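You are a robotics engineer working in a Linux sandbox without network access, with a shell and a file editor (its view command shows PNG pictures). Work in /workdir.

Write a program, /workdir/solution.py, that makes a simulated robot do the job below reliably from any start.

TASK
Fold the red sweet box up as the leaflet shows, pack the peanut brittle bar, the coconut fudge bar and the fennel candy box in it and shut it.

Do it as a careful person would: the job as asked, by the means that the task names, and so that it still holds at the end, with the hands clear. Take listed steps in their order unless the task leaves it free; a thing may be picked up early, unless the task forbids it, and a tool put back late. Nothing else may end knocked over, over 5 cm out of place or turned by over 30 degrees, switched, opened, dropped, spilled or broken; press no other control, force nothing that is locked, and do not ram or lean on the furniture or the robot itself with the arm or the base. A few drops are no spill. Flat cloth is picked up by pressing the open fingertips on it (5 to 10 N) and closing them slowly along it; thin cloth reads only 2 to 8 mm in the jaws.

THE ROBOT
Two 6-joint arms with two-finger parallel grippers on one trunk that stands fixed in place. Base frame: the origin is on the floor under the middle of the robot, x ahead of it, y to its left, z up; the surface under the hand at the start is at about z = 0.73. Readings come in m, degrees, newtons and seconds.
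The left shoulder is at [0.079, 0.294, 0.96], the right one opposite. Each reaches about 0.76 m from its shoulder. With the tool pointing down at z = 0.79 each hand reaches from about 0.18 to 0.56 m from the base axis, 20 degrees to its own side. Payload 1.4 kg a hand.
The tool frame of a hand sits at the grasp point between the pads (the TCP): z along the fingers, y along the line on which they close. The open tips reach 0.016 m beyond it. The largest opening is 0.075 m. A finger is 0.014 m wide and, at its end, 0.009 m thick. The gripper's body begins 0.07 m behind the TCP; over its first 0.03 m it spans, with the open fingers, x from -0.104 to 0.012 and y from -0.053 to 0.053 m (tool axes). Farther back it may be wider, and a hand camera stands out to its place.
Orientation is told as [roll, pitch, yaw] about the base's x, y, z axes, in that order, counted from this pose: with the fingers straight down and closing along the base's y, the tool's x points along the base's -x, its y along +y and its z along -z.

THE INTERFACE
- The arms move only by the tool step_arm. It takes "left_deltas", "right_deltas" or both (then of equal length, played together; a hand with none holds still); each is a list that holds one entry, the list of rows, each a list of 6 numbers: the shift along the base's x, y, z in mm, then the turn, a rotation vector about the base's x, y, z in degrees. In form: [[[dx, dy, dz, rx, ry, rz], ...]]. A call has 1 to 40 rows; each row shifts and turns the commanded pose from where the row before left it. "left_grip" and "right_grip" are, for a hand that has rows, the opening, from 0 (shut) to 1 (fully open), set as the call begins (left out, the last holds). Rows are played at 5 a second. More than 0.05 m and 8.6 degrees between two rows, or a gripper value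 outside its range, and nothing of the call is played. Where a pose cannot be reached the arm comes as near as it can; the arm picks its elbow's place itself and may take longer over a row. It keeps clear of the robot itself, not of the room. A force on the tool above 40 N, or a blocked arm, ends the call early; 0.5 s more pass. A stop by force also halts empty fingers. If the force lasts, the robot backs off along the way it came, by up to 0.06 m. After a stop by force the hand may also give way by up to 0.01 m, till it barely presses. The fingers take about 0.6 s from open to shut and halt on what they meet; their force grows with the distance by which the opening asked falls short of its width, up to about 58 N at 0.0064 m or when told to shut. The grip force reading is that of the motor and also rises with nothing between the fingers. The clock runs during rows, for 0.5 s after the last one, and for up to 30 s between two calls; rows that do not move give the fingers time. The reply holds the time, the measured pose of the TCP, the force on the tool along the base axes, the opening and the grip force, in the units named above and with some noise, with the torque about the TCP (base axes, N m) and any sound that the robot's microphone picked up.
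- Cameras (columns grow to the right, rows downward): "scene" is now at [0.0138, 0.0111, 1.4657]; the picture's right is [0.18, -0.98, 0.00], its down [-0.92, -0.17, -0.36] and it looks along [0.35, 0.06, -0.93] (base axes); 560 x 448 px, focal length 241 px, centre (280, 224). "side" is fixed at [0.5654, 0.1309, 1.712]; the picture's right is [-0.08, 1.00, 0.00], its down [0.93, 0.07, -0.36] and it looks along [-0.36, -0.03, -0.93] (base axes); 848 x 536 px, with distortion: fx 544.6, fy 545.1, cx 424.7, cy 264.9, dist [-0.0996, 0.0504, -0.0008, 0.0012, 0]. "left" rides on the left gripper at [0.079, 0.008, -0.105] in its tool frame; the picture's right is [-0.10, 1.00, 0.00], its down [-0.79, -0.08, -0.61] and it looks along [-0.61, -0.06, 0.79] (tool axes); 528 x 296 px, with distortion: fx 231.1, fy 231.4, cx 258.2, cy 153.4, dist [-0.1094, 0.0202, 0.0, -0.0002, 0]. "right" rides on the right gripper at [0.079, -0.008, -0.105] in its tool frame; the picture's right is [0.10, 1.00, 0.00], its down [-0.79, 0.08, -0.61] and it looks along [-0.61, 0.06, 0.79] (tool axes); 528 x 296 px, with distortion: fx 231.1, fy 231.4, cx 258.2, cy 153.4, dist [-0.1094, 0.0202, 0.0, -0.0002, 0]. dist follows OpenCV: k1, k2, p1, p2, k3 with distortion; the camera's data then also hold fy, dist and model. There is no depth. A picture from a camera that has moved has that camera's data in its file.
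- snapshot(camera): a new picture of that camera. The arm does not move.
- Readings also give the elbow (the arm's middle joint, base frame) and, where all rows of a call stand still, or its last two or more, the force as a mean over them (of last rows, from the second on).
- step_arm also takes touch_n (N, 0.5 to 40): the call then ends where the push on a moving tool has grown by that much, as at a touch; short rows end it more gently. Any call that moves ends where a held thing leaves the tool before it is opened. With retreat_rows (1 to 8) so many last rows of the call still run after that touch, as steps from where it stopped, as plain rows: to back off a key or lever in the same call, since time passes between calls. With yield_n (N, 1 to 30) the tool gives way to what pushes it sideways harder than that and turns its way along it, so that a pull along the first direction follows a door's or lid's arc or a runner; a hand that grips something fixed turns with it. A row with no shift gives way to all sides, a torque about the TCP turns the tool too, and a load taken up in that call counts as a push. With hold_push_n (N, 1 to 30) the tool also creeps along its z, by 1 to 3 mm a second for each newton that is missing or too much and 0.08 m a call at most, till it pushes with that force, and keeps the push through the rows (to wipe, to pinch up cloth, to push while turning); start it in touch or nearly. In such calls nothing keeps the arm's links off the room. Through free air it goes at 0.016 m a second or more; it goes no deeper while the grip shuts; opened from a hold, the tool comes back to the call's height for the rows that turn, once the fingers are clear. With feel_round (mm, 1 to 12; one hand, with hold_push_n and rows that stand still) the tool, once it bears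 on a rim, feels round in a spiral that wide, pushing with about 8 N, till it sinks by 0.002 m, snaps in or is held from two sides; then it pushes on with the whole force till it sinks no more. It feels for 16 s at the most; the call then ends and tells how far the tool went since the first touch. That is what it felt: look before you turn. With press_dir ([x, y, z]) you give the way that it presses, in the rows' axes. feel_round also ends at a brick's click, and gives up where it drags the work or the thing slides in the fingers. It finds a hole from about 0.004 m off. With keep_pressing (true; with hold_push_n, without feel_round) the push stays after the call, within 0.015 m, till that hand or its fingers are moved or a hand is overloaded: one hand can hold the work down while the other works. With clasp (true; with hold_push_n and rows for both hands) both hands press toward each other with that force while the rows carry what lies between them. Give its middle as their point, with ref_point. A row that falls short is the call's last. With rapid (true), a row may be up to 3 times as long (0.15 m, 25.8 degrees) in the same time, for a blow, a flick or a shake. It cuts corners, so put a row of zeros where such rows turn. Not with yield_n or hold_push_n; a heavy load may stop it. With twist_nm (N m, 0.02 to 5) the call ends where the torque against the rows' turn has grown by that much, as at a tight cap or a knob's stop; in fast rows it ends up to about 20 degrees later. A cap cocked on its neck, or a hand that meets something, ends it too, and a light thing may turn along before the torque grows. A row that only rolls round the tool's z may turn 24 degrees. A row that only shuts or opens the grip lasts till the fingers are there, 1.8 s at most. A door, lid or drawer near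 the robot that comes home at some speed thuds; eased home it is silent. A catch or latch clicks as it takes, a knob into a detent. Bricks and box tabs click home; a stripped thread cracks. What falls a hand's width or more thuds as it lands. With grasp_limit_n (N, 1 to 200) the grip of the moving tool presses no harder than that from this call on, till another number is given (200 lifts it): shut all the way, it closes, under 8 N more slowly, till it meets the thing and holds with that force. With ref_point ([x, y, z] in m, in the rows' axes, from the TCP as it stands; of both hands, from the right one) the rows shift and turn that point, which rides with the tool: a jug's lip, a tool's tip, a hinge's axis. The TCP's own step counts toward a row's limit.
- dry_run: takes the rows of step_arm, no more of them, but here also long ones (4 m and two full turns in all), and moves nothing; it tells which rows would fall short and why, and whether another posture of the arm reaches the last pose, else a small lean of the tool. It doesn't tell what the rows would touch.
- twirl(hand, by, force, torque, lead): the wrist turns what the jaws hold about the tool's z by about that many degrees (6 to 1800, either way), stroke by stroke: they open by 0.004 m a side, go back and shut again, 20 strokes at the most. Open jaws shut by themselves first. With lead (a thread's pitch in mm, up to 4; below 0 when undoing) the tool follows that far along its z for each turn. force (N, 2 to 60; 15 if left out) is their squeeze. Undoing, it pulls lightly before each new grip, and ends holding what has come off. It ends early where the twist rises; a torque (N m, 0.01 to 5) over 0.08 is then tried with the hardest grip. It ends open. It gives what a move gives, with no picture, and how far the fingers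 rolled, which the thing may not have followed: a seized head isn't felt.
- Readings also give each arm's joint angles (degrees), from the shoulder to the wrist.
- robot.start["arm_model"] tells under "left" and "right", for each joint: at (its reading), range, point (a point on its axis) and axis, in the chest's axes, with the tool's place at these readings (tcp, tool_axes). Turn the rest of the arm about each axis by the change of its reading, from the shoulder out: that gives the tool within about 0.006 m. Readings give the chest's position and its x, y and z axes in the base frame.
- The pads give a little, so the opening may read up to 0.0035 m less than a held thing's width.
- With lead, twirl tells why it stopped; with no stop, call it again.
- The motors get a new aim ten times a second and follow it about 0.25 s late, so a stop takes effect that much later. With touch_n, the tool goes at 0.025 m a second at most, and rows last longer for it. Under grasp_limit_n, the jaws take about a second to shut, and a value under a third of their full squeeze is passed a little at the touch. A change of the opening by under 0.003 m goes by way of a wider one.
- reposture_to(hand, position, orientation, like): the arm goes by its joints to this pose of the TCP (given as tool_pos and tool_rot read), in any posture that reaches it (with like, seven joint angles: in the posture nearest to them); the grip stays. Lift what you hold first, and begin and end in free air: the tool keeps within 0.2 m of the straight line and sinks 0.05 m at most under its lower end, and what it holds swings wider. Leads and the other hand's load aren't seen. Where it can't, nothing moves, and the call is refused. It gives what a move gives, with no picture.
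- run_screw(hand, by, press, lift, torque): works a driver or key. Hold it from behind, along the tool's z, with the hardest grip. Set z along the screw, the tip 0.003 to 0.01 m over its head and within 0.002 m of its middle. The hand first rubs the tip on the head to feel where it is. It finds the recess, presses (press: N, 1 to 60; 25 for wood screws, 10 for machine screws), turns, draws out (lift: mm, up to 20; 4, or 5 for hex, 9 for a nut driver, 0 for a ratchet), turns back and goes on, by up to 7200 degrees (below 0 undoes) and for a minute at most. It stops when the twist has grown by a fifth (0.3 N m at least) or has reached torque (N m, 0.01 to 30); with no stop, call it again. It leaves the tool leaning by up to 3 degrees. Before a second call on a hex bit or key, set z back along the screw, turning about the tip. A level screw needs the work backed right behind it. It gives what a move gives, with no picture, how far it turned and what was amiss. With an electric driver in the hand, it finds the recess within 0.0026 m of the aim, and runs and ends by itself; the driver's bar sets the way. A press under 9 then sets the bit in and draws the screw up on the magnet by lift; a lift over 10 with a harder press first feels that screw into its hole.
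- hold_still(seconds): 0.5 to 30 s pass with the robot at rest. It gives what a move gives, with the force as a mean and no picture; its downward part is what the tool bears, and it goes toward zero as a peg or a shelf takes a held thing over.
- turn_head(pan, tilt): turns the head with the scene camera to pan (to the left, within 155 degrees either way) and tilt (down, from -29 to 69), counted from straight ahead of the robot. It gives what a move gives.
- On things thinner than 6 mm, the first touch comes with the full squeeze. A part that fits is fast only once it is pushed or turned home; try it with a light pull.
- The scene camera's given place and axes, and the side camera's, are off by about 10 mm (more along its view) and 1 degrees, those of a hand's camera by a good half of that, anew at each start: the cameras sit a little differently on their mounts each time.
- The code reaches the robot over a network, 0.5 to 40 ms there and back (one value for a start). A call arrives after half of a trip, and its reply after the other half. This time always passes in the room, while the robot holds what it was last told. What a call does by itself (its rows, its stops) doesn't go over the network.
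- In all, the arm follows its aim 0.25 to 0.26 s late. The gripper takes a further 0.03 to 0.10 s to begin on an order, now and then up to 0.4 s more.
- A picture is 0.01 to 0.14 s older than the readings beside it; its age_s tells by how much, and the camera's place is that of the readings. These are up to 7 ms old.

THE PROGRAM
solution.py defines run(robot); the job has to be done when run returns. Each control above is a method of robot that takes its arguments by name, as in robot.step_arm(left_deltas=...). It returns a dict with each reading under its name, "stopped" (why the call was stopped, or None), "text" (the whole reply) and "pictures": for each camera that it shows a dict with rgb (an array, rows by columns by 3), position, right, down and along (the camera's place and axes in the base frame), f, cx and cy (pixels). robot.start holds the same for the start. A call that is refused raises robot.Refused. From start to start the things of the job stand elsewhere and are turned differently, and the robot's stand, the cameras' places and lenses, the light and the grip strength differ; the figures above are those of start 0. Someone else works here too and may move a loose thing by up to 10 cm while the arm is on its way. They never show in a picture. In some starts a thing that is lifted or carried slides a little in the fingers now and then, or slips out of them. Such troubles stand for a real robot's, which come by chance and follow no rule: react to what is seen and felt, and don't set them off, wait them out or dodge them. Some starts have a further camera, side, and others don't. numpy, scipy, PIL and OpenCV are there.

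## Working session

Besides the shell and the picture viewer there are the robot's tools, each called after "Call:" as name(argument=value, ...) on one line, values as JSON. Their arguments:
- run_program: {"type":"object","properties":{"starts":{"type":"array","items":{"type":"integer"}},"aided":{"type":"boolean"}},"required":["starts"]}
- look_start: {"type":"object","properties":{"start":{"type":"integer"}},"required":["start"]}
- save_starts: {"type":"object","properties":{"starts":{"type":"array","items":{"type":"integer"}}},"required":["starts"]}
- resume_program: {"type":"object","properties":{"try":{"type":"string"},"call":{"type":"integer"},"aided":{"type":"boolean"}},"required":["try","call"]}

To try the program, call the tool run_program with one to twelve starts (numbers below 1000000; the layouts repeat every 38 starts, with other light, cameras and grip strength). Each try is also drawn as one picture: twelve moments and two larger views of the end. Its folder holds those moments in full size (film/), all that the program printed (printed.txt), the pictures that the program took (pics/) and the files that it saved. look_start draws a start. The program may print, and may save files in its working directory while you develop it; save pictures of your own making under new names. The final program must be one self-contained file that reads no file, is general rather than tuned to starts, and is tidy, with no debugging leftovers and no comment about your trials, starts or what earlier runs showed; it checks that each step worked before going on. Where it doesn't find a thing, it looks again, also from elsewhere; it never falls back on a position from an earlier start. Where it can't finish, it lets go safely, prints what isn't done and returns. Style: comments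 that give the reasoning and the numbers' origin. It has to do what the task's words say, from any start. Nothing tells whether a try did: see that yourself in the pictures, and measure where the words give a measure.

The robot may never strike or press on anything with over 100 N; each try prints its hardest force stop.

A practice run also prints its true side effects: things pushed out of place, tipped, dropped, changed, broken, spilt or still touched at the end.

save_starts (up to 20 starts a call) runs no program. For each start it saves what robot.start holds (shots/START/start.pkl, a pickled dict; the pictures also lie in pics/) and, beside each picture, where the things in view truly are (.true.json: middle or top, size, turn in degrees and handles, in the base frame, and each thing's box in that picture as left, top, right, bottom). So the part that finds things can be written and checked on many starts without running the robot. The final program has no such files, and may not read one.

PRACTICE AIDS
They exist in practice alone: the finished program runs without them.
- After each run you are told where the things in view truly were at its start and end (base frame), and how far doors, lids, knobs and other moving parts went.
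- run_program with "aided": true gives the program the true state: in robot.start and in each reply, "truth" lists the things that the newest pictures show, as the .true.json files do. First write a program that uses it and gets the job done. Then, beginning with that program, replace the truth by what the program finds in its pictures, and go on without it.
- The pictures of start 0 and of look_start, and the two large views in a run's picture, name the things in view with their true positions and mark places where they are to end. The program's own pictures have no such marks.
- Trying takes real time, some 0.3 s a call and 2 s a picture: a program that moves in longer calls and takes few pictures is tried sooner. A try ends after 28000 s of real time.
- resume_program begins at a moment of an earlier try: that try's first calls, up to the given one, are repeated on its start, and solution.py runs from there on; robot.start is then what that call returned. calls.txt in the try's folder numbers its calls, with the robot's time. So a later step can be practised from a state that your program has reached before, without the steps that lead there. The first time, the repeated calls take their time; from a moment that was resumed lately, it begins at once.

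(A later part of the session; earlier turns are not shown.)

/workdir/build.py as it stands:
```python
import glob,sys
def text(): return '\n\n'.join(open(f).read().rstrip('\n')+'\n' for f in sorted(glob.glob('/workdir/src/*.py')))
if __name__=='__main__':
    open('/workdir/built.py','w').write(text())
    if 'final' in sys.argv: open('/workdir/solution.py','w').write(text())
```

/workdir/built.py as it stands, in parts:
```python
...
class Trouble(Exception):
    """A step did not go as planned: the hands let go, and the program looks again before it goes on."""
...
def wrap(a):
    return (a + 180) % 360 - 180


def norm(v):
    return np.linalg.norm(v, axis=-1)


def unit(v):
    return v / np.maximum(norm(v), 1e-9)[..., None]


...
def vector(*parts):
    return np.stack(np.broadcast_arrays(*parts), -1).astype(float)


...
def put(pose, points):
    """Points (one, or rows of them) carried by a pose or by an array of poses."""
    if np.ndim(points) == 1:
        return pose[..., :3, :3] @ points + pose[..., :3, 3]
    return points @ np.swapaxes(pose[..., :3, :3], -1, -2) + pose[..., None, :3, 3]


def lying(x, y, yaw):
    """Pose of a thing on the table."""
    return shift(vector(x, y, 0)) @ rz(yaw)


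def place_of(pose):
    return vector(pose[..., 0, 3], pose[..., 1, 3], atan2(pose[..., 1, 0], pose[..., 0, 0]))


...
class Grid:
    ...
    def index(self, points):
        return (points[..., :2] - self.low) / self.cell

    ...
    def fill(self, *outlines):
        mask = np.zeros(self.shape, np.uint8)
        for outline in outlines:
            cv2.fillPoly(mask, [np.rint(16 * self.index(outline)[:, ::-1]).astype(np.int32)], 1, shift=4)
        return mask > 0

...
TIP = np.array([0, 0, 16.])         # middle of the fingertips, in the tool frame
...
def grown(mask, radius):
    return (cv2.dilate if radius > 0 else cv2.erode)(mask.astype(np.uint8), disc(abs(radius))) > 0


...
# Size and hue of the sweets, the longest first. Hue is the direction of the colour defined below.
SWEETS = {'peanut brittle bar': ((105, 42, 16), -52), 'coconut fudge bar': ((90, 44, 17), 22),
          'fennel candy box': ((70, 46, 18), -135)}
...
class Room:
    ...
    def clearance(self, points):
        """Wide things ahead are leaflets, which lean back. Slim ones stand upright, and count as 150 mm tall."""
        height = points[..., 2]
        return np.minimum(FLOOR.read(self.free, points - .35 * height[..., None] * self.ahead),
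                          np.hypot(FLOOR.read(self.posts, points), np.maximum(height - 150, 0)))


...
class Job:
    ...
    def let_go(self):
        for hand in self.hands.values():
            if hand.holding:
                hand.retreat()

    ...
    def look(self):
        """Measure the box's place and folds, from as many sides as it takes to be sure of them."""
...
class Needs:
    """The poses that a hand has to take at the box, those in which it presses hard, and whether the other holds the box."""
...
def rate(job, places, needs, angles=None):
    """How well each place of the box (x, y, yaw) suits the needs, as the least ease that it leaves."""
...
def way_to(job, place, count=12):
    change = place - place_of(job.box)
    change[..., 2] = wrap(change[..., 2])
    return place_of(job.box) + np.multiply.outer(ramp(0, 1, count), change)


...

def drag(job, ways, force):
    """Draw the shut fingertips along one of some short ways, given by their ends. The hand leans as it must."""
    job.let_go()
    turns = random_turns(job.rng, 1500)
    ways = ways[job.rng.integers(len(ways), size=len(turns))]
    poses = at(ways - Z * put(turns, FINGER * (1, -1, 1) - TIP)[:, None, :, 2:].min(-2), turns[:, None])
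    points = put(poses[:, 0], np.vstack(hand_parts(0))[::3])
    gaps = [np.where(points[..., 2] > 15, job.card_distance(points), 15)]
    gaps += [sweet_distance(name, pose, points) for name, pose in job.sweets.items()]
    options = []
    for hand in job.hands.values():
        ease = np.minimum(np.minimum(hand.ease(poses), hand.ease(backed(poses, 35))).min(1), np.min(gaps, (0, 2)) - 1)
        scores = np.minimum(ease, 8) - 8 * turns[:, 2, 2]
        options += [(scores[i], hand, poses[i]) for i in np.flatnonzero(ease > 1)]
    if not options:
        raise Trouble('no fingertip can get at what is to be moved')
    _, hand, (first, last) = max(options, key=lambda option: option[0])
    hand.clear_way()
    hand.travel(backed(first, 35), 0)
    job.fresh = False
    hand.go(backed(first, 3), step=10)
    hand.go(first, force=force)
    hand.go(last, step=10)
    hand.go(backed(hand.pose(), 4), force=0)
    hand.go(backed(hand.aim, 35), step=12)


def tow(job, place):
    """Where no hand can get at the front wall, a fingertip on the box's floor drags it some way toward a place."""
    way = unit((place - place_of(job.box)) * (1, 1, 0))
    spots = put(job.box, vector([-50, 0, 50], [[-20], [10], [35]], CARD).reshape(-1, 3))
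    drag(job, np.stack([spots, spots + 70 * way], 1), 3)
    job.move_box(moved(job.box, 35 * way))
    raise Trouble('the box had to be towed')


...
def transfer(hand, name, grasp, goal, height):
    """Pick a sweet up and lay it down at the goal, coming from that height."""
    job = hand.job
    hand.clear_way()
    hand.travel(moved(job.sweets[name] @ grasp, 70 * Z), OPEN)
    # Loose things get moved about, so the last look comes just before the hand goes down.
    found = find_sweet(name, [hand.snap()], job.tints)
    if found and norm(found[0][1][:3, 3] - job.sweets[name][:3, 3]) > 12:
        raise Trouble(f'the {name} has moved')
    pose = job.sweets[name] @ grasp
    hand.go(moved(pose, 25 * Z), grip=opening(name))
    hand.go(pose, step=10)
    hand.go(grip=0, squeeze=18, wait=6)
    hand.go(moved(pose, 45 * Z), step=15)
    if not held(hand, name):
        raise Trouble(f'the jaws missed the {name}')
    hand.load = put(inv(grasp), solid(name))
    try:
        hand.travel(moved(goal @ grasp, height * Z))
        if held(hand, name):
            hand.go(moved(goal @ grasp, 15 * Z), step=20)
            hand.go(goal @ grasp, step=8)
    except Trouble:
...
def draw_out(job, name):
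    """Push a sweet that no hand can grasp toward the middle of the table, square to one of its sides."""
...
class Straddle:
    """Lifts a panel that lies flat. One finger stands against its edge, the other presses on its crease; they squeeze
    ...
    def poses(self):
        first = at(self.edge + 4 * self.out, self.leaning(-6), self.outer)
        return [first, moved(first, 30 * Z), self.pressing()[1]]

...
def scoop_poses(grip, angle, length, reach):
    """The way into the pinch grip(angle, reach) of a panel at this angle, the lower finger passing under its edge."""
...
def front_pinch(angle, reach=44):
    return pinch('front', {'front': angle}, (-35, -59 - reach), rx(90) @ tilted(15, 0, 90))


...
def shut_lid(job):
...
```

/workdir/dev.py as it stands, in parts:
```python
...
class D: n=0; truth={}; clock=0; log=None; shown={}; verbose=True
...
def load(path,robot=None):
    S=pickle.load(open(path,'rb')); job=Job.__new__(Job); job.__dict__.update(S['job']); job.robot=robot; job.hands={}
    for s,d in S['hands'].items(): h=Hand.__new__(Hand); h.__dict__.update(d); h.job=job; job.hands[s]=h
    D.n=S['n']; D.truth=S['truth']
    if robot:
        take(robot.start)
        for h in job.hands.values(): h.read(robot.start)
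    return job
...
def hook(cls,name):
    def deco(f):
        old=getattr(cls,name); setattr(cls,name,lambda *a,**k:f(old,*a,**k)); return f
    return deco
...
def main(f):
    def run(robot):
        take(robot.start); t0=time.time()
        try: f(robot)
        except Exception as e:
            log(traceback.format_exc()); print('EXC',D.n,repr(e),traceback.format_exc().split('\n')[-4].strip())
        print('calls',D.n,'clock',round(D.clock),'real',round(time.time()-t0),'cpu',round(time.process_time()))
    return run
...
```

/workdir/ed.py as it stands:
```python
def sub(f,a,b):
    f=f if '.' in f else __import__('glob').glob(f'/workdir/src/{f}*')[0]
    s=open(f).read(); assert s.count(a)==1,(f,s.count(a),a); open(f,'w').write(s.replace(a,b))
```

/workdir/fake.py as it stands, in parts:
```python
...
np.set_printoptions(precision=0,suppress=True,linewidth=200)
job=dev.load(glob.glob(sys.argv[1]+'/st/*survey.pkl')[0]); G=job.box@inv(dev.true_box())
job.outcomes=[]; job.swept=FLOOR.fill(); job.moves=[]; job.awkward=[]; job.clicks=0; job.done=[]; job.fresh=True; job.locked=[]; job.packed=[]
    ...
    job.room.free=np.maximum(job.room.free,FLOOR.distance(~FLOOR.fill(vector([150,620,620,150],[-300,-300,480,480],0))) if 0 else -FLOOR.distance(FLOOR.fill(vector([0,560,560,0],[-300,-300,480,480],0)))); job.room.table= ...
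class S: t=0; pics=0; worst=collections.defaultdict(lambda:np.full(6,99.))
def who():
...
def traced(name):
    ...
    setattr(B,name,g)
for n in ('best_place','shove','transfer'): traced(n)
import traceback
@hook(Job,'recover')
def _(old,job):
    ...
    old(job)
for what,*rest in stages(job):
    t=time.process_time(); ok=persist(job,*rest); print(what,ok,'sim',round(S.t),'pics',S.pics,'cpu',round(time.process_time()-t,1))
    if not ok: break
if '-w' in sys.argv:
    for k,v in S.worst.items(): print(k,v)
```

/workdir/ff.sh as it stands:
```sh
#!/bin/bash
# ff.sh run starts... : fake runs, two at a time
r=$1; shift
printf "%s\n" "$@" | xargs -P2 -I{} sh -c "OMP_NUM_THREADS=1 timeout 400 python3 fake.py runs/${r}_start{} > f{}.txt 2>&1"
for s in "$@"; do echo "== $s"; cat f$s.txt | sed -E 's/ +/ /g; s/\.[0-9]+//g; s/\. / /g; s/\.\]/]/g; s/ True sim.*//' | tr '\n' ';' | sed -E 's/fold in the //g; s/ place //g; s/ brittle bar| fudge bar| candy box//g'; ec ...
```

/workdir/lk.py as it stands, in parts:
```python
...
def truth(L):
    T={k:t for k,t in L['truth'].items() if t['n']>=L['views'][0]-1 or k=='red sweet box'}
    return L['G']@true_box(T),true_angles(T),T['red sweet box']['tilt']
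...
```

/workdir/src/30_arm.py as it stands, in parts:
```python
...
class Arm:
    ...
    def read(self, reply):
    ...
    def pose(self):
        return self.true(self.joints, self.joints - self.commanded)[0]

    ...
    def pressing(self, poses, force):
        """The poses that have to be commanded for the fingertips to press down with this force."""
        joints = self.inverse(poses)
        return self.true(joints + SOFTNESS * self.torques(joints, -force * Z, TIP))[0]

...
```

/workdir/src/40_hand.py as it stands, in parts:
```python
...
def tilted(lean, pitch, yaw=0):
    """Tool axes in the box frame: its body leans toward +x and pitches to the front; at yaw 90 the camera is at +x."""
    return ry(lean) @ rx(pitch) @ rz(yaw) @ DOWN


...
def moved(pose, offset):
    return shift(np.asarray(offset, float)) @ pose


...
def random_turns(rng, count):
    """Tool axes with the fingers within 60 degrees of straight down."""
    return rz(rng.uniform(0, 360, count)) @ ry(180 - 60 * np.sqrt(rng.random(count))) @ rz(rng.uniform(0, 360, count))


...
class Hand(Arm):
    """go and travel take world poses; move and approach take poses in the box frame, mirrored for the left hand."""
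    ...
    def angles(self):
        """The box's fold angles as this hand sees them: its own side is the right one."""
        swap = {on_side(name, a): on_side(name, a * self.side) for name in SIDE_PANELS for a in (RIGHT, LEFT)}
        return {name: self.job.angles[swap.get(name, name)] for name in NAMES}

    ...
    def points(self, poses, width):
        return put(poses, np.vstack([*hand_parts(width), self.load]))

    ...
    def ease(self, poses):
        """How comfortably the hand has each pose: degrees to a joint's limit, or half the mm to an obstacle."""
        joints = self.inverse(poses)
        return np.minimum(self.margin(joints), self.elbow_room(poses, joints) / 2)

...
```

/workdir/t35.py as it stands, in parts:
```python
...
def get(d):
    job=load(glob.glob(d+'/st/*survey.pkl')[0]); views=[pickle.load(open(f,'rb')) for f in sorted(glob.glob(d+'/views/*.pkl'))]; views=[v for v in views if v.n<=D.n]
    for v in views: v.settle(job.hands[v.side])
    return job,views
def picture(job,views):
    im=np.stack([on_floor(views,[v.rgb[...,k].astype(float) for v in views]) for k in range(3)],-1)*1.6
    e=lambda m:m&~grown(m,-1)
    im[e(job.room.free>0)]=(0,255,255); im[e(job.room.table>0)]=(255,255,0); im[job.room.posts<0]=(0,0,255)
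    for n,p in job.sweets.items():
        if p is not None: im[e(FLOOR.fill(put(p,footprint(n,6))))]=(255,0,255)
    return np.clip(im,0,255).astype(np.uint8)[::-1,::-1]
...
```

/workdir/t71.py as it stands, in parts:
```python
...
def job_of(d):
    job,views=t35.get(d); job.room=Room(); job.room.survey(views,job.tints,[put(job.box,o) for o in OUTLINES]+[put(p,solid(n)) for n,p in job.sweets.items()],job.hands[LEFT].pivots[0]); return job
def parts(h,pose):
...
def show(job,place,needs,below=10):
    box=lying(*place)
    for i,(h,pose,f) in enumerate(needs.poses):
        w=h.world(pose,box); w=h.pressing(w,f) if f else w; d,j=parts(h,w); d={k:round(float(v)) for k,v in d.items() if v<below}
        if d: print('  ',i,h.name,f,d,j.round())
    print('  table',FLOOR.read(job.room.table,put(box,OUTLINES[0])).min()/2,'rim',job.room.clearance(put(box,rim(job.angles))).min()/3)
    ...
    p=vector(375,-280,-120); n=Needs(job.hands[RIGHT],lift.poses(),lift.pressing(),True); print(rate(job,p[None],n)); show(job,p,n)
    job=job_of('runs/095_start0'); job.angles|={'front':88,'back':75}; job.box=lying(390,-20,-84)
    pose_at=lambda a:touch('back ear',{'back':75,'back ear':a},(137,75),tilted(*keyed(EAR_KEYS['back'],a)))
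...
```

```bash
cd /workdir; export OMP_NUM_THREADS=1; cat > e.py <<'EOF'
from ed import sub
sub('70','''def drag(job, ways, force):
    """Draw the shut fingertips along one of some short ways, given by their ends. The hand leans as it must."""
    job.let_go()
    turns = random_turns(job.rng, 1500)
    ways = ways[job.rng.integers(len(ways), size=len(turns))]
''','''def drag(job, starts, directions, goal, force):
    """Draw the shut fingertips 70 mm from one of the starts, as nearly toward the goal as can be. They lean as they must."""
    job.let_go()
    turns, chosen = random_turns(job.rng, 2000), job.rng.integers(len(starts), size=2000)
    ways, gains = np.stack([starts, starts + 70 * directions], 1)[chosen], (directions @ goal)[chosen]
''')
sub('70','''        scores = np.minimum(ease, 8) - 8 * turns[:, 2, 2]
        options += [(scores[i], hand, poses[i]) for i in np.flatnonzero(ease > 1)]''','''        scores = np.minimum(ease, 8) - 8 * turns[:, 2, 2] + 20 * gains
        options += [(scores[i], hand, poses[i]) for i in np.flatnonzero((ease > 1) & (gains > 0))]''')
sub('70','''    drag(job, np.stack([spots, spots + 70 * way], 1), 3)
''','''    drag(job, spots, way + 0 * spots, way, 3)
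''')
sub('75','''    pose = job.sweets[name]
    sides = np.array([X, Y, -X, -Y])
    starts, directions = put(pose, 3 * Z - sides * (np.array(SWEETS[name][0]) / 2 + 20)), sides @ pose[:3, :3].T
    useful = directions @ unit(vector(380, 0, 0) - pose[:3, 3]) > .2
    drag(job, np.stack([starts, starts + 70 * directions], 1)[useful], 0)
''','''    pose, sides = job.sweets[name], np.array([X, Y, -X, -Y])
    starts = put(pose, 3 * Z - sides * (np.array(SWEETS[name][0]) / 2 + 20))
    drag(job, starts, sides @ pose[:3, :3].T, unit(vector(400, .7 * pose[1, 3], 0) - pose[:3, 3]), 0)
''')
sub('fake.py',"for n in ('best_place','shove','transfer'): traced(n)","""for n in ('best_place','shove','transfer'): traced(n)
def _do(job,name,old=B.draw_out): old(job,name); job.sweets[name]=moved(job.sweets[name],45*unit(vector(400,.7*job.sweets[name][1,3],0)-job.sweets[name][:3,3])); print('drawn',name)
B.draw_out=_do""")
sub('fake.py',"    if not ok: break\n","    if not ok or ('-s' in sys.argv and 'lock' in what): break\n")
sub('ff.sh','_start{} >','_start{} $FF >')
EOF
python3 e.py; python3 build.py; python3 - <<'EOF'
from t71 import *
job=job_of('runs/095_start0'); n='peanut brittle bar'
Hand.travel=lambda h,p,g=None:(print('travel',h.name,put(p,TIP),p[:3,2],p[:3,0],h.ease(p)),setattr(h,'aim',p)); Hand.go=lambda h,p,**k:print('go',put(p,TIP),h.ease(p)); Hand.clear_way=lambda h:0
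job.box=lying(400,-100,-90); job.awkward=[]
draw_out(job,n)
EOF
FF=-s timeout 500 ./ff.sh 092 28 31 | cut -c1-1800
```

```text
travel left [201.51 239.99  32.33] [-0.63 -0.22 -0.74] [-0.76 -0.04  0.65] 28.955337851409283
go [181.31 233.07   8.5 ] 18.832637670081752
go [179.42 232.42   6.27] 17.397730115824412
go [186.49 162.78   6.27] 19.802587839665094
go [267.23 -98.41 175.73] 7.548574039339158
go [223.6  247.56  58.4 ] 27.30943718224973
== 28
 shoved to [ 300 -262 243]; shoved to [ 304 -252 246 ]; shoved to [ 301 -267 248]; shoved to [ 305 -254 251]; shoved to [ 304 -272 252]; shoved to [ 302 -290 254]; shoved to [ 309 -272 253]; shoved to [ 311 -284 249]; shoved to [ 321 -267 250 ]; shoved to [ 318 -283 252]; shoved to [ 322 -272 249]; shoved to [ 320 -287 251]; shoved to [ 324 -274 249]; shoved to [ 321 -290 251]; shoved to [ 325 -273 249]; shoved to [ 322 -289 251]; shoved to [ 326 -274 249]; shoved to [ 324 -289 251]; shoved to [ 328 -275 249]; shoved to [ 325 -290 251]; shoved to [ 329 -276 249]; shoved to [ 326 -291 251]; shoved to [ 330 -275 249]; shoved to [ 328 -290 252];raise the front wall False sim 423 pics 24 cpu 77;
== 31
 moved peanut [ 320 -560 150]; shoved to [ 319 -164 -51]; shoved to [ 375 -201 -69];[ 375 -201 -69] right [8];raise the front wall;[ 330 -280 -18] right [3]; moved peanut [ 240 -560 150];[ 345 -160 -42] right [8];[ 345 -160 6] right [12]; moved coconut [ 520 140 -120];[ 344 -160 -42 ] right [8];[ 345 -160 6] right [12];raise the back wall;[ 345 -160 0] right [12];back ears;[ 344 -159 -0 ] right [12];front ears;[ 344 -159 -0 ] left [11];back ears;[ 344 -159 -0 ] left [7];front ears;[ 360 -160 -6] left [12];[ 359 -159 -5] left [9];[ 360 -160 0] left [12];[ 390 -160 0] left [12];lock the side walls;
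```

```bash
cd /workdir; export OMP_NUM_THREADS=1; cat > t72.py <<'EOF'
from t71 import *
job=job_of('runs/092_start28'); _,views=t35.get('runs/092_start28')
im=picture=t35.picture(job,views)[::-1,::-1].copy()
lift=Straddle((22,-124),-Y,rz(5)@tilted(15,0,90),48); poses=scoop_poses(front_pinch,18,67,44)+[front_pinch(90)]+lift.poses()
places=np.vstack([place_of(job.box),PLACES]); sc=np.array([rate(job,places,Needs(h,poses,lift.pressing())) for h in job.hands.values()]); print(sc[:,0],place_of(job.box))
for thr in (0,3,6,10):
    g=np.flatnonzero(sc.max(0)>thr); d=norm(put(lying(*places[g].T),MIDDLE)-put(job.box,MIDDLE))+np.abs(wrap(places[g,2]-places[0,2]))*2.6
    i=g[d.argmin()]; print(thr,len(g),places[i]+(0,0,90),sc[:,i],d.min())
for o in OUTLINES: m=FLOOR.fill(put(lying(*places[i]),o)); im[m&~grown(m,-1)]=(0,255,0)
im[(FLOOR.points[...,0]<147)&(np.abs(FLOOR.points[...,1])<421)]//=2
cv2.imwrite('v/a.png',cv2.resize(im[::-1,::-1][40:,100:],None,fx=3.5,fy=3.5)[...,::-1])
EOF
python3 t72.py
```

```text
Traceback (most recent call last):
  File "/workdir/t72.py", line 5, in <module>
    places=np.vstack([place_of(job.box),PLACES]); sc=np.array([rate(job,places,Needs(h,poses,lift.pressing())) for h in job.hands.values()]); print(sc[:,0],place_of(job.box))
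                                                               ~~~~^^^^^^^^^^^^^^^^^^^^^^^^^^^^^^^^^^^^^^^^^^^
  File "/workdir/built.py", line 1565, in rate
    for place in job.awkward:
                 ^^^^^^^^^^^
AttributeError: 'Job' object has no attribute 'awkward'
```

View /workdir/v/a.png

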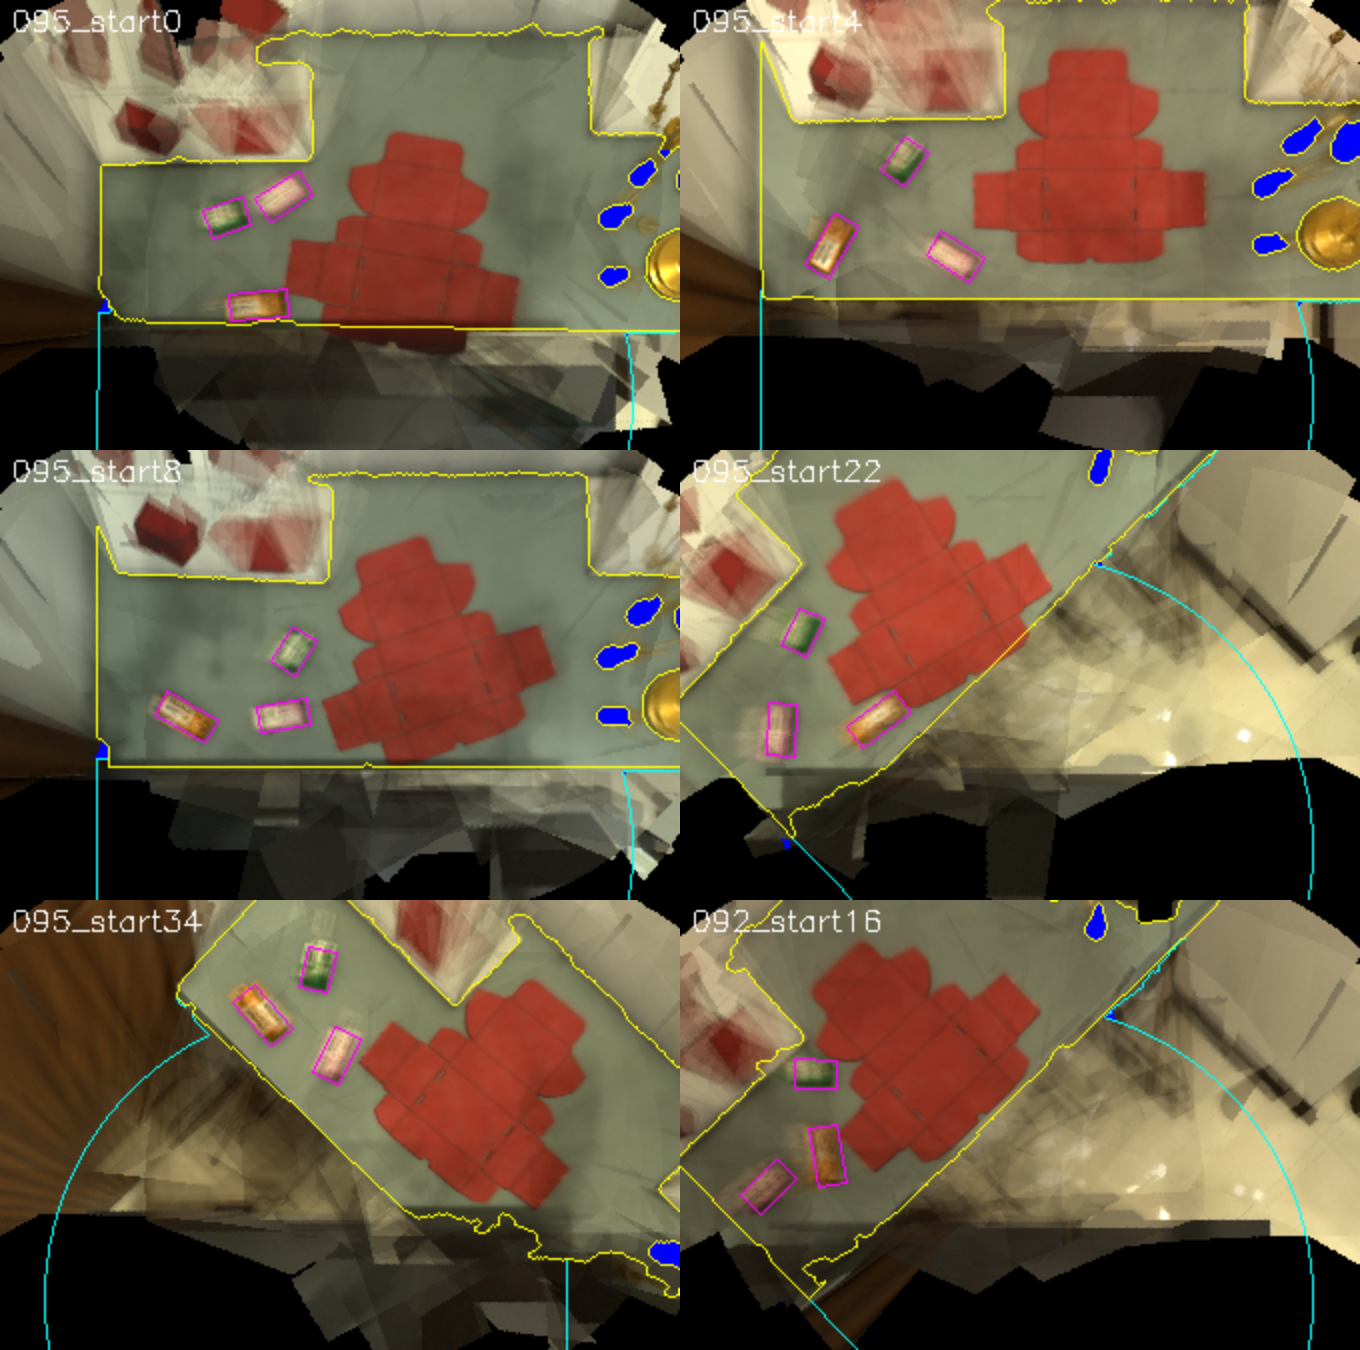

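```bash
cd /workdir; export OMP_NUM_THREADS=1; sed -i 's/job.room=Room(); job.room.survey/job.awkward=[]; job.moves=[]; job.room=Room(); job.room.survey/' t71.py; python3 t72.py
```

```text
[-30.99 -49.62] [ 322.18 -208.78  144.87]Traceback (most recent call last):
  File "/workdir/t72.py", line 8, in <module>
    i=g[d.argmin()]; print(thr,len(g),places[i]+(0,0,90),sc[:,i],d.min())
        ~~~~~~~~^^
ValueError: attempt to get argmin of an empty sequence
```

View /workdir/v/a.png

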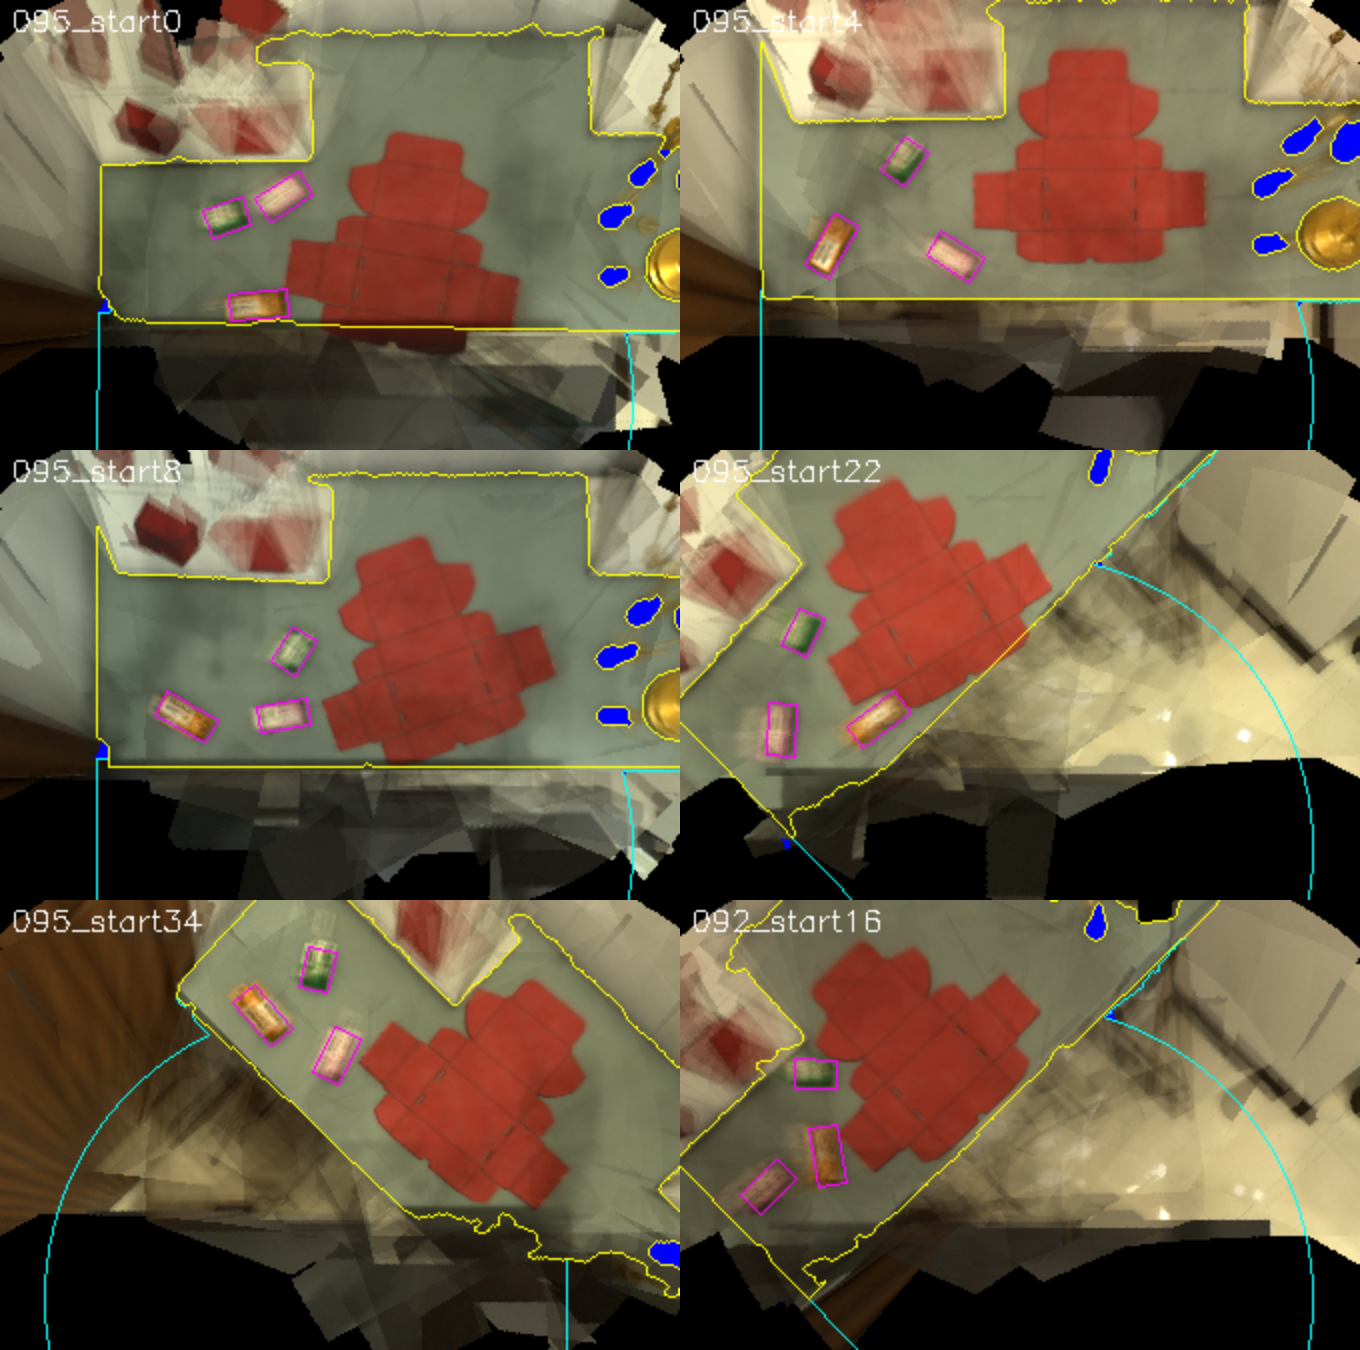

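```bash
cd /workdir; export OMP_NUM_THREADS=1; sed -i 's/for thr in (0,3,6,10):/for thr in sc.max()-np.array([3,1.5]):/' t72.py; cat >> t72.py <<'EOF'
show(job,places[i],Needs(job.hands[RIGHT],poses,lift.pressing()))
p=vector(375,-200,-160); show(job,p,Needs(job.hands[RIGHT],poses,lift.pressing())); print(job.room.clearance(put(lying(*way_to(job,p,4).T),rim({}))).min(1), job.room.clearance(put(job.box,rim({}))).min())
EOF
python3 t72.py
```

```text
[-30.99 -49.62] [ 322.18 -208.78  144.87]
-3.733680009841919 1 [ 345. -280. -108.] [ -0.73 -39.36] 132.4959180696839
-2.233680009841919 1 [ 345. -280. -108.] [ -0.73 -39.36] 132.4959180696839
   0 right 0 {'margin': 0} [ 34.  66.  58.  88. 130.  58.]
   1 right 0 {'margin': 9} [ 31.  65.  66.  79. 131.  55.]
   9 right 20 {'guard': -1} [ -7.  32. 154. -24.  60.  24.]
  table 36.496574 rim 1.3333333333333333
   8 right 20 {'guard': 8} [ 34.  33. 130.  13.  95.  10.]
  table 21.540659 rim -5.656853993733724
[-28.28 -34.41 -42.52 -16.97] 25.612497329711914
```

View /workdir/v/a.png

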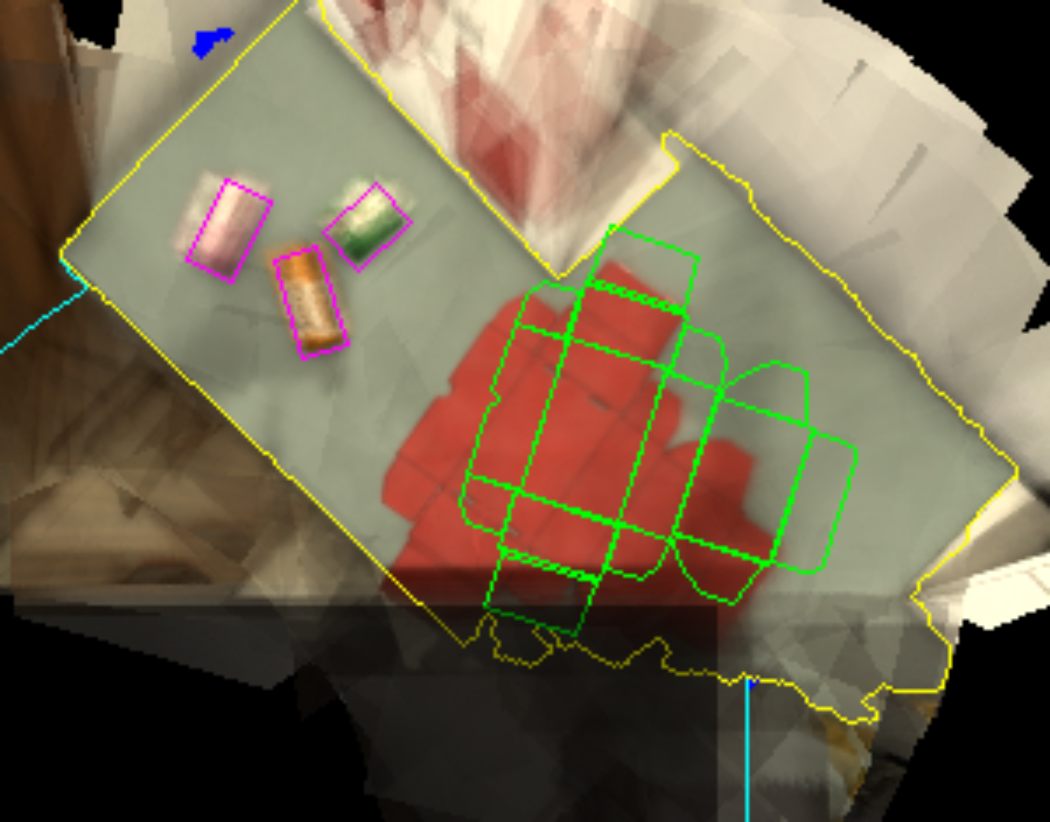

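```bash
cd /workdir; export OMP_NUM_THREADS=1; cat > e.py <<'EOF'
from ed import sub
sub('70','random_turns(job.rng, 2000), job.rng.integers(len(starts), size=2000)','random_turns(job.rng, 4000), job.rng.integers(len(starts), size=4000)')
sub('75','/ 2 + 20))','/ 2 + 24))')
EOF
python3 e.py; python3 build.py; cat > t73.py <<'EOF'
from t71 import *
import fake0
for s,lid in ((4,36),(22,48),(6,30)):
    job=load(sorted(glob.glob(f'runs/095_start{s}/st/????.pkl'))[-1]); job.room=job_of(f'runs/095_start{s}').room; job.angles|={'lid':lid,'flap':66}; job.fresh=True
    print(s,place_of(job.box)+(0,0,90)); fake0.job=job
    for _ in range(3): shut_lid(job); job.look(); print({k:round(job.angles[k]) for k in ('lid','flap')})
EOF
python3 - <<'EOF'
s=open('fake.py').read()
a=s.index("job=dev.load"); b=s.index("class S:"); c=s.index("for what,*rest")
open('fake0.py','w').write(s[:a]+s[b:c])
EOF
python3 t73.py; python3 - <<'EOF'
from t71 import *
job=job_of('runs/095_start0'); n='peanut brittle bar'
Hand.travel=lambda h,p,g=None:(print('travel',h.name,put(p,TIP),p[:3,2],p[:3,0],h.ease(p)),setattr(h,'aim',p)); Hand.go=lambda h,p,**k:print('go',put(p,TIP),h.ease(p)); Hand.clear_way=lambda h:0
job.box=lying(400,-100,-90); job.awkward=[]; t=time.time()
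draw_out(job,n); print(time.time()-t)
EOF
cat solution.py
```

```text
4 [378. -21.  -7.]
{'lid': 0, 'flap': 66}
{'lid': 90, 'flap': 88}
{'lid': 90, 'flap': 88}
22 [444. 158.  23.]
{'lid': 0, 'flap': 66}
{'lid': 90, 'flap': 88}
{'lid': 90, 'flap': 88}
6 [393. -20. -13.]
{'lid': 0, 'flap': 66}
{'lid': 90, 'flap': 88}
{'lid': 90, 'flap': 88}
travel left [162.68 154.32  36.02] [-0.59  0.04 -0.81] [-0.76 -0.35  0.54] 6.705419795948622
go [143.75 155.63  10.26] 4.171097354065843
go [141.97 155.75   7.85] 3.6788683740523282
go [211.61 162.82   7.85] 28.11016662521999
go [267.23 -98.41 175.73] 7.548574039339158
go [183.4  152.89  64.2 ] 10.150159786496914
0.800743579864502
import sys; sys.path.insert(0,'/workdir')
from dev import *
D.most=7; D.until=2700
run=main(whole)
```

```bash
cd /workdir; cp -r src src_097; cat > solution.py <<'EOF'
import sys; sys.path.insert(0,'/workdir')
from dev import *
D.most=12; D.until=3200
def layout(*places): return any(norm(D.first-p)<3 for p in places)
@hook(Job,'survey')
def _(old,job):
    D.first=np.array(D.truth['red sweet box']['centre'][:2])*1000; old(job)
once=set()
@hook(B,'roof')
def _(old,lid,*a):
    if lid==66 and sys._getframe(2).f_code.co_name=='tuck_lid' and layout((356,-171),(355,-199)) and 'roof' not in once:
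        once.add('roof'); raise Trouble('injected')
    return old(lid,*a)
def fold_ear(job,*a,old=B.fold_ear):
    if layout((436,49)) and 'tow' not in once:
        once.add('tow'); tow(job,place_of(job.box)+(60,0,0))
    old(job,*a)
B.fold_ear=fold_ear
run=main(whole)
EOF
python3 -c "import solution"
```

```text
(no output)
```

Call:
run_program(starts=[0,12,16,17,18,21,23,24,26,31,34,35], aided=true)

```text
start 0: the program ran to its end; ended at 1840 s after 1003 calls; force stops 0; side effects: none; picture: runs/097_start0/film.png
truly, at the start (base frame, m): red sweet box middle [0.247, -0.122, 0.731], turned -100.0 degrees; peanut brittle bar middle [0.206, 0.163, 0.738], turned -84.0 degrees; red sweet box inside top [0.251, -0.122, 0.733], turned -100.0 degrees; coconut fudge bar middle [0.42, 0.113, 0.738], turned -56.0 degrees; fennel candy box middle [0.379, 0.225, 0.739], turned -71.0 degrees; red sweet box left inner wall middle [0.28, 0.073, 0.731], turned to 0.0 degrees (shut 90.0, open 0.0); red sweet box back wall middle [0.338, -0.137, 0.731], turned to -0.0 degrees (shut 90.0, open 0.0); leaflet middle [0.583, 0.267, 0.863], turned -88.0 degrees; red sweet box left wall top middle [0.274, 0.038, 0.731], turned to 0.0 degrees (shut 90.0, open 0.0); red sweet box left back ear middle [0.355, -0.022, 0.731], turned to 0.0 degrees (shut 90.0, open 0.0); red sweet box lid middle [0.426, -0.152, 0.731], turned to -0.0 degrees (shut 90.0, open 0.0); red sweet box right back ear middle [0.317, -0.251, 0.731], turned to 0.0 degrees (shut 90.0, open 0.0); red sweet box left outer wall middle [0.268, 0.002, 0.731], turned to -0.0 degrees (shut 90.0, open 0.0); red sweet box right outer wall middle [0.226, -0.246, 0.731], turned to -0.0 degrees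 (shut 90.0, open 0.0); red sweet box left lid wing middle [0.444, -0.047, 0.731], turned to 0.0 degrees (shut 90.0, open 0.0); red sweet box right lid wing middle [0.409, -0.257, 0.731], turned to 0.0 degrees (shut 90.0, open 0.0)
truly, at the end (base frame, m): red sweet box middle [0.39, -0.041, 0.731], turned -91.0 degrees; peanut brittle bar middle [0.189, 0.052, 0.738], turned -94.0 degrees; red sweet box inside top [0.394, -0.041, 0.733], turned -91.0 degrees; coconut fudge bar middle [0.294, 0.382, 0.738], turned 1.0 degrees; fennel candy box middle [0.417, 0.363, 0.739], turned -59.0 degrees; red sweet box left lid wing middle [0.459, 0.064, 0.854], turned to -0.3 degrees (shut 90.0, open 0.0); red sweet box left wall top middle [0.391, 0.049, 0.797], turned to 81.3 degrees (shut 90.0, open 0.0); red sweet box left back ear middle [0.426, 0.048, 0.764], turned to 89.5 degrees (shut 90.0, open 0.0); red sweet box left outer wall middle [0.391, 0.052, 0.764], turned to 89.6 degrees (shut 90.0, open 0.0); red sweet box tuck flap middle [0.463, -0.043, 0.94], turned to 0.0 degrees (shut 90.0, open 0.0); red sweet box left inner wall middle [0.391, 0.045, 0.766], turned to 98.0 degrees (shut 90.0, open 0.0); red sweet box left front ear middle [0.359, 0.049, 0.762], turned to 89.5 degrees (shut 90.0, open 0.0); red sweet box lid middle [0.457, -0.042, 0.854], turned to 0.2 degrees (shut 90.0, open 0.0); leaflet middle [0.583, 0.267, 0.863], turned -88.0 degrees; red sweet box back wall middle [0.451, -0.042, 0.764], turned to 85.9 degrees (shut 90.0, open 0.0); red sweet box front wall middle [0.331, -0.04, 0.764], turned to 90.6 degrees (shut 90.0, open 0.0)
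truly, parts that move: red sweet box left inner wall turns from 90 (shut) to 0 (open) degrees: 0 at the start, -0.5 to 111.1 on the way, 98 at the end; red sweet box back wall turns from 90 (shut) to 0 (open) degrees: -0 at the start, -0 to 147.9 on the way, 85.9 at the end; red sweet box left wall top turns from 90 (shut) to 0 (open) degrees: 0 at the start, -1.3 to 98.1 on the way, 81.3 at the end; red sweet box left back ear turns from 90 (shut) to 0 (open) degrees: 0 at the start, -27.8 to 161.6 on the way, 89.5 at the end; red sweet box lid turns from 90 (shut) to 0 (open) degrees: -0 at the start, -1.6 to 10 on the way, 0.2 at the end; red sweet box right back ear turns from 90 (shut) to 0 (open) degrees: 0 at the start, -23.8 to 156 on the way, 89.5 at the end; red sweet box left outer wall turns from 90 (shut) to 0 (open) degrees: -0 at the start, -0.1 to 90.4 on the way, 89.6 at the end; red sweet box right outer wall turns from 90 (shut) to 0 (open) degrees: -0 at the start, -0.1 to 90.4 on the way, 89.6 at the end
survey():1 front():9 back():3 ear(1,back):1 ear(1,front):1 ear(-1,back):1 ear(-1,front):2 side(-1):4 side(1):3 troubles 7
EXC 1003 Enough('tries pack(peanutbrittlebar)') if n[0]>D.tries.get(name.split('(')[0],5): raise Enough('tries '+name)
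calls 1003 clock 1840 real 3867 cpu 389

start 12: the program ran to its end; ended at 905 s after 478 calls; force stops 1, the hardest at 40 N; side effects: none; picture: runs/097_start12/film.png
truly, at the start (base frame, m): red sweet box middle [0.436, 0.049, 0.731], turned -121.0 degrees; peanut brittle bar middle [0.407, 0.45, 0.738], turned 22.0 degrees; red sweet box inside top [0.44, 0.047, 0.733], turned -121.0 degrees; coconut fudge bar middle [0.398, 0.278, 0.738], turned 0.0 degrees; fennel candy box middle [0.527, 0.331, 0.739], turned 124.0 degrees; red sweet box right front ear middle [0.299, -0.003, 0.731], turned to -0.0 degrees (shut 90.0, open 0.0); red sweet box right outer wall middle [0.371, -0.058, 0.731], turned to -0.0 degrees (shut 90.0, open 0.0); red sweet box front wall middle [0.358, 0.097, 0.731], turned to 0.0 degrees (shut 90.0, open 0.0); red sweet box right wall top middle [0.352, -0.089, 0.731], turned to 0.0 degrees (shut 90.0, open 0.0); red sweet box right inner wall middle [0.334, -0.119, 0.731], turned to 0.0 degrees (shut 90.0, open 0.0); red sweet box right back ear middle [0.453, -0.097, 0.731], turned to 0.0 degrees (shut 90.0, open 0.0); red sweet box left front ear middle [0.42, 0.195, 0.731], turned to -0.0 degrees (shut 90.0, open 0.0); red sweet box back wall middle [0.515, 0.002, 0.731], turned to -0.0 degrees (shut 90.0, open 0.0); red sweet box left outer wall middle [0.502, 0.157, 0.731], turned to -0.0 degrees (shut 90.0, open 0.0); red sweet box right lid wing middle [0.537, -0.136, 0.731], turned to 0.0 degrees (shut 90.0, open 0.0); red sweet box left wall top middle [0.52, 0.188, 0.731], turned to 0.0 degrees (shut 90.0, open 0.0)
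truly, at the end (base frame, m): red sweet box middle [0.435, 0.16, 0.791], turned -94.0 degrees; peanut brittle bar middle [0.505, 0.497, 0.738], turned -30.0 degrees; red sweet box inside top [0.436, 0.16, 0.787], turned -94.0 degrees; fennel candy box middle [0.519, 0.398, 0.739], turned 179.0 degrees; red sweet box right front ear middle [0.458, 0.067, 0.822], turned to 86.7 degrees (shut 90.0, open 0.0); red sweet box front wall middle [0.467, 0.158, 0.848], turned to 92.3 degrees (shut 90.0, open 0.0); red sweet box right lid wing middle [0.55, 0.046, 0.732], turned to 0.1 degrees (shut 90.0, open 0.0); red sweet box right outer wall middle [0.426, 0.035, 0.79], turned to 0.9 degrees (shut 90.0, open 0.0); red sweet box right back ear middle [0.46, 0.069, 0.758], turned to 91.8 degrees (shut 90.0, open 0.0); red sweet box right wall top middle [0.424, -0.001, 0.79], turned to 0.7 degrees (shut 90.0, open 0.0); red sweet box right inner wall middle [0.423, -0.036, 0.79], turned to 0.6 degrees (shut 90.0, open 0.0); red sweet box lid middle [0.557, 0.152, 0.732], turned to 0.0 degrees (shut 90.0, open 0.0); red sweet box tuck flap middle [0.643, 0.146, 0.732], turned to 0.5 degrees (shut 90.0, open 0.0); red sweet box back wall middle [0.467, 0.158, 0.732], turned to 89.8 degrees (shut 90.0, open 0.0); red sweet box left front ear middle [0.474, 0.272, 0.859], turned to -23.0 degrees (shut 90.0, open 0.0); red sweet box left lid wing middle [0.565, 0.258, 0.732], turned to -0.0 degrees (shut 90.0, open 0.0)
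truly, parts that move: red sweet box right front ear turns from 90 (shut) to 0 (open) degrees: -0 at the start, -46.3 to 150.2 on the way, 86.7 at the end; red sweet box right outer wall turns from 90 (shut) to 0 (open) degrees: -0 at the start, -0 to 1.8 on the way, 0.9 at the end; red sweet box front wall turns from 90 (shut) to 0 (open) degrees: 0 at the start, 0 to 153 on the way, 92.3 at the end; red sweet box right wall top turns from 90 (shut) to 0 (open) degrees: 0 at the start, -0.1 to 0.9 on the way, 0.7 at the end; red sweet box right inner wall turns from 90 (shut) to 0 (open) degrees: 0 at the start, -0.1 to 0.7 on the way, 0.6 at the end; red sweet box right back ear turns from 90 (shut) to 0 (open) degrees: 0 at the start, -27.8 to 159 on the way, 91.8 at the end; red sweet box left front ear turns from 90 (shut) to 0 (open) degrees: -0 at the start, -46.3 to -0 on the way, -23 at the end; red sweet box back wall turns from 90 (shut) to 0 (open) degrees: -0 at the start, -0.1 to 147.9 on the way, 89.8 at the end
survey():1 front():2 back():4 ear(1,back):2 ear(1,front):1 ear(-1,back):5! troubles 7
calls 478 clock 905 real 1854 cpu 185

start 16: the program ran to its end; ended at 1825 s after 991 calls; force stops 2, the hardest at 40 N; side effects: none; picture: runs/097_start16/film.png
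truly, at the start (base frame, m): red sweet box middle [0.456, 0.156, 0.731], turned -46.0 degrees; peanut brittle bar middle [0.291, 0.381, 0.738], turned -171.0 degrees; red sweet box inside top [0.459, 0.159, 0.733], turned -46.0 degrees; coconut fudge bar middle [0.228, 0.497, 0.738], turned 135.0 degrees; fennel candy box middle [0.454, 0.404, 0.739], turned -91.0 degrees; red sweet box front wall middle [0.39, 0.093, 0.731], turned to 0.0 degrees (shut 90.0, open 0.0); red sweet box left front ear middle [0.31, 0.178, 0.731], turned to -0.0 degrees (shut 90.0, open 0.0); leaflet middle [0.451, 0.634, 0.863], turned -47.0 degrees; red sweet box left inner wall middle [0.319, 0.298, 0.731], turned to 0.0 degrees (shut 90.0, open 0.0); red sweet box right front ear middle [0.472, 0.01, 0.731], turned to -0.0 degrees (shut 90.0, open 0.0); red sweet box left wall top middle [0.344, 0.273, 0.731], turned to 0.0 degrees (shut 90.0, open 0.0); red sweet box left back ear middle [0.44, 0.303, 0.731], turned to 0.0 degrees (shut 90.0, open 0.0); red sweet box left outer wall middle [0.369, 0.247, 0.731], turned to -0.0 degrees (shut 90.0, open 0.0); red sweet box left lid wing middle [0.514, 0.359, 0.731], turned to 0.0 degrees (shut 90.0, open 0.0); red sweet box right outer wall middle [0.543, 0.066, 0.731], turned to -0.0 degrees (shut 90.0, open 0.0); red sweet box right wall top middle [0.568, 0.04, 0.731], turned to 0.0 degrees (shut 90.0, open 0.0)
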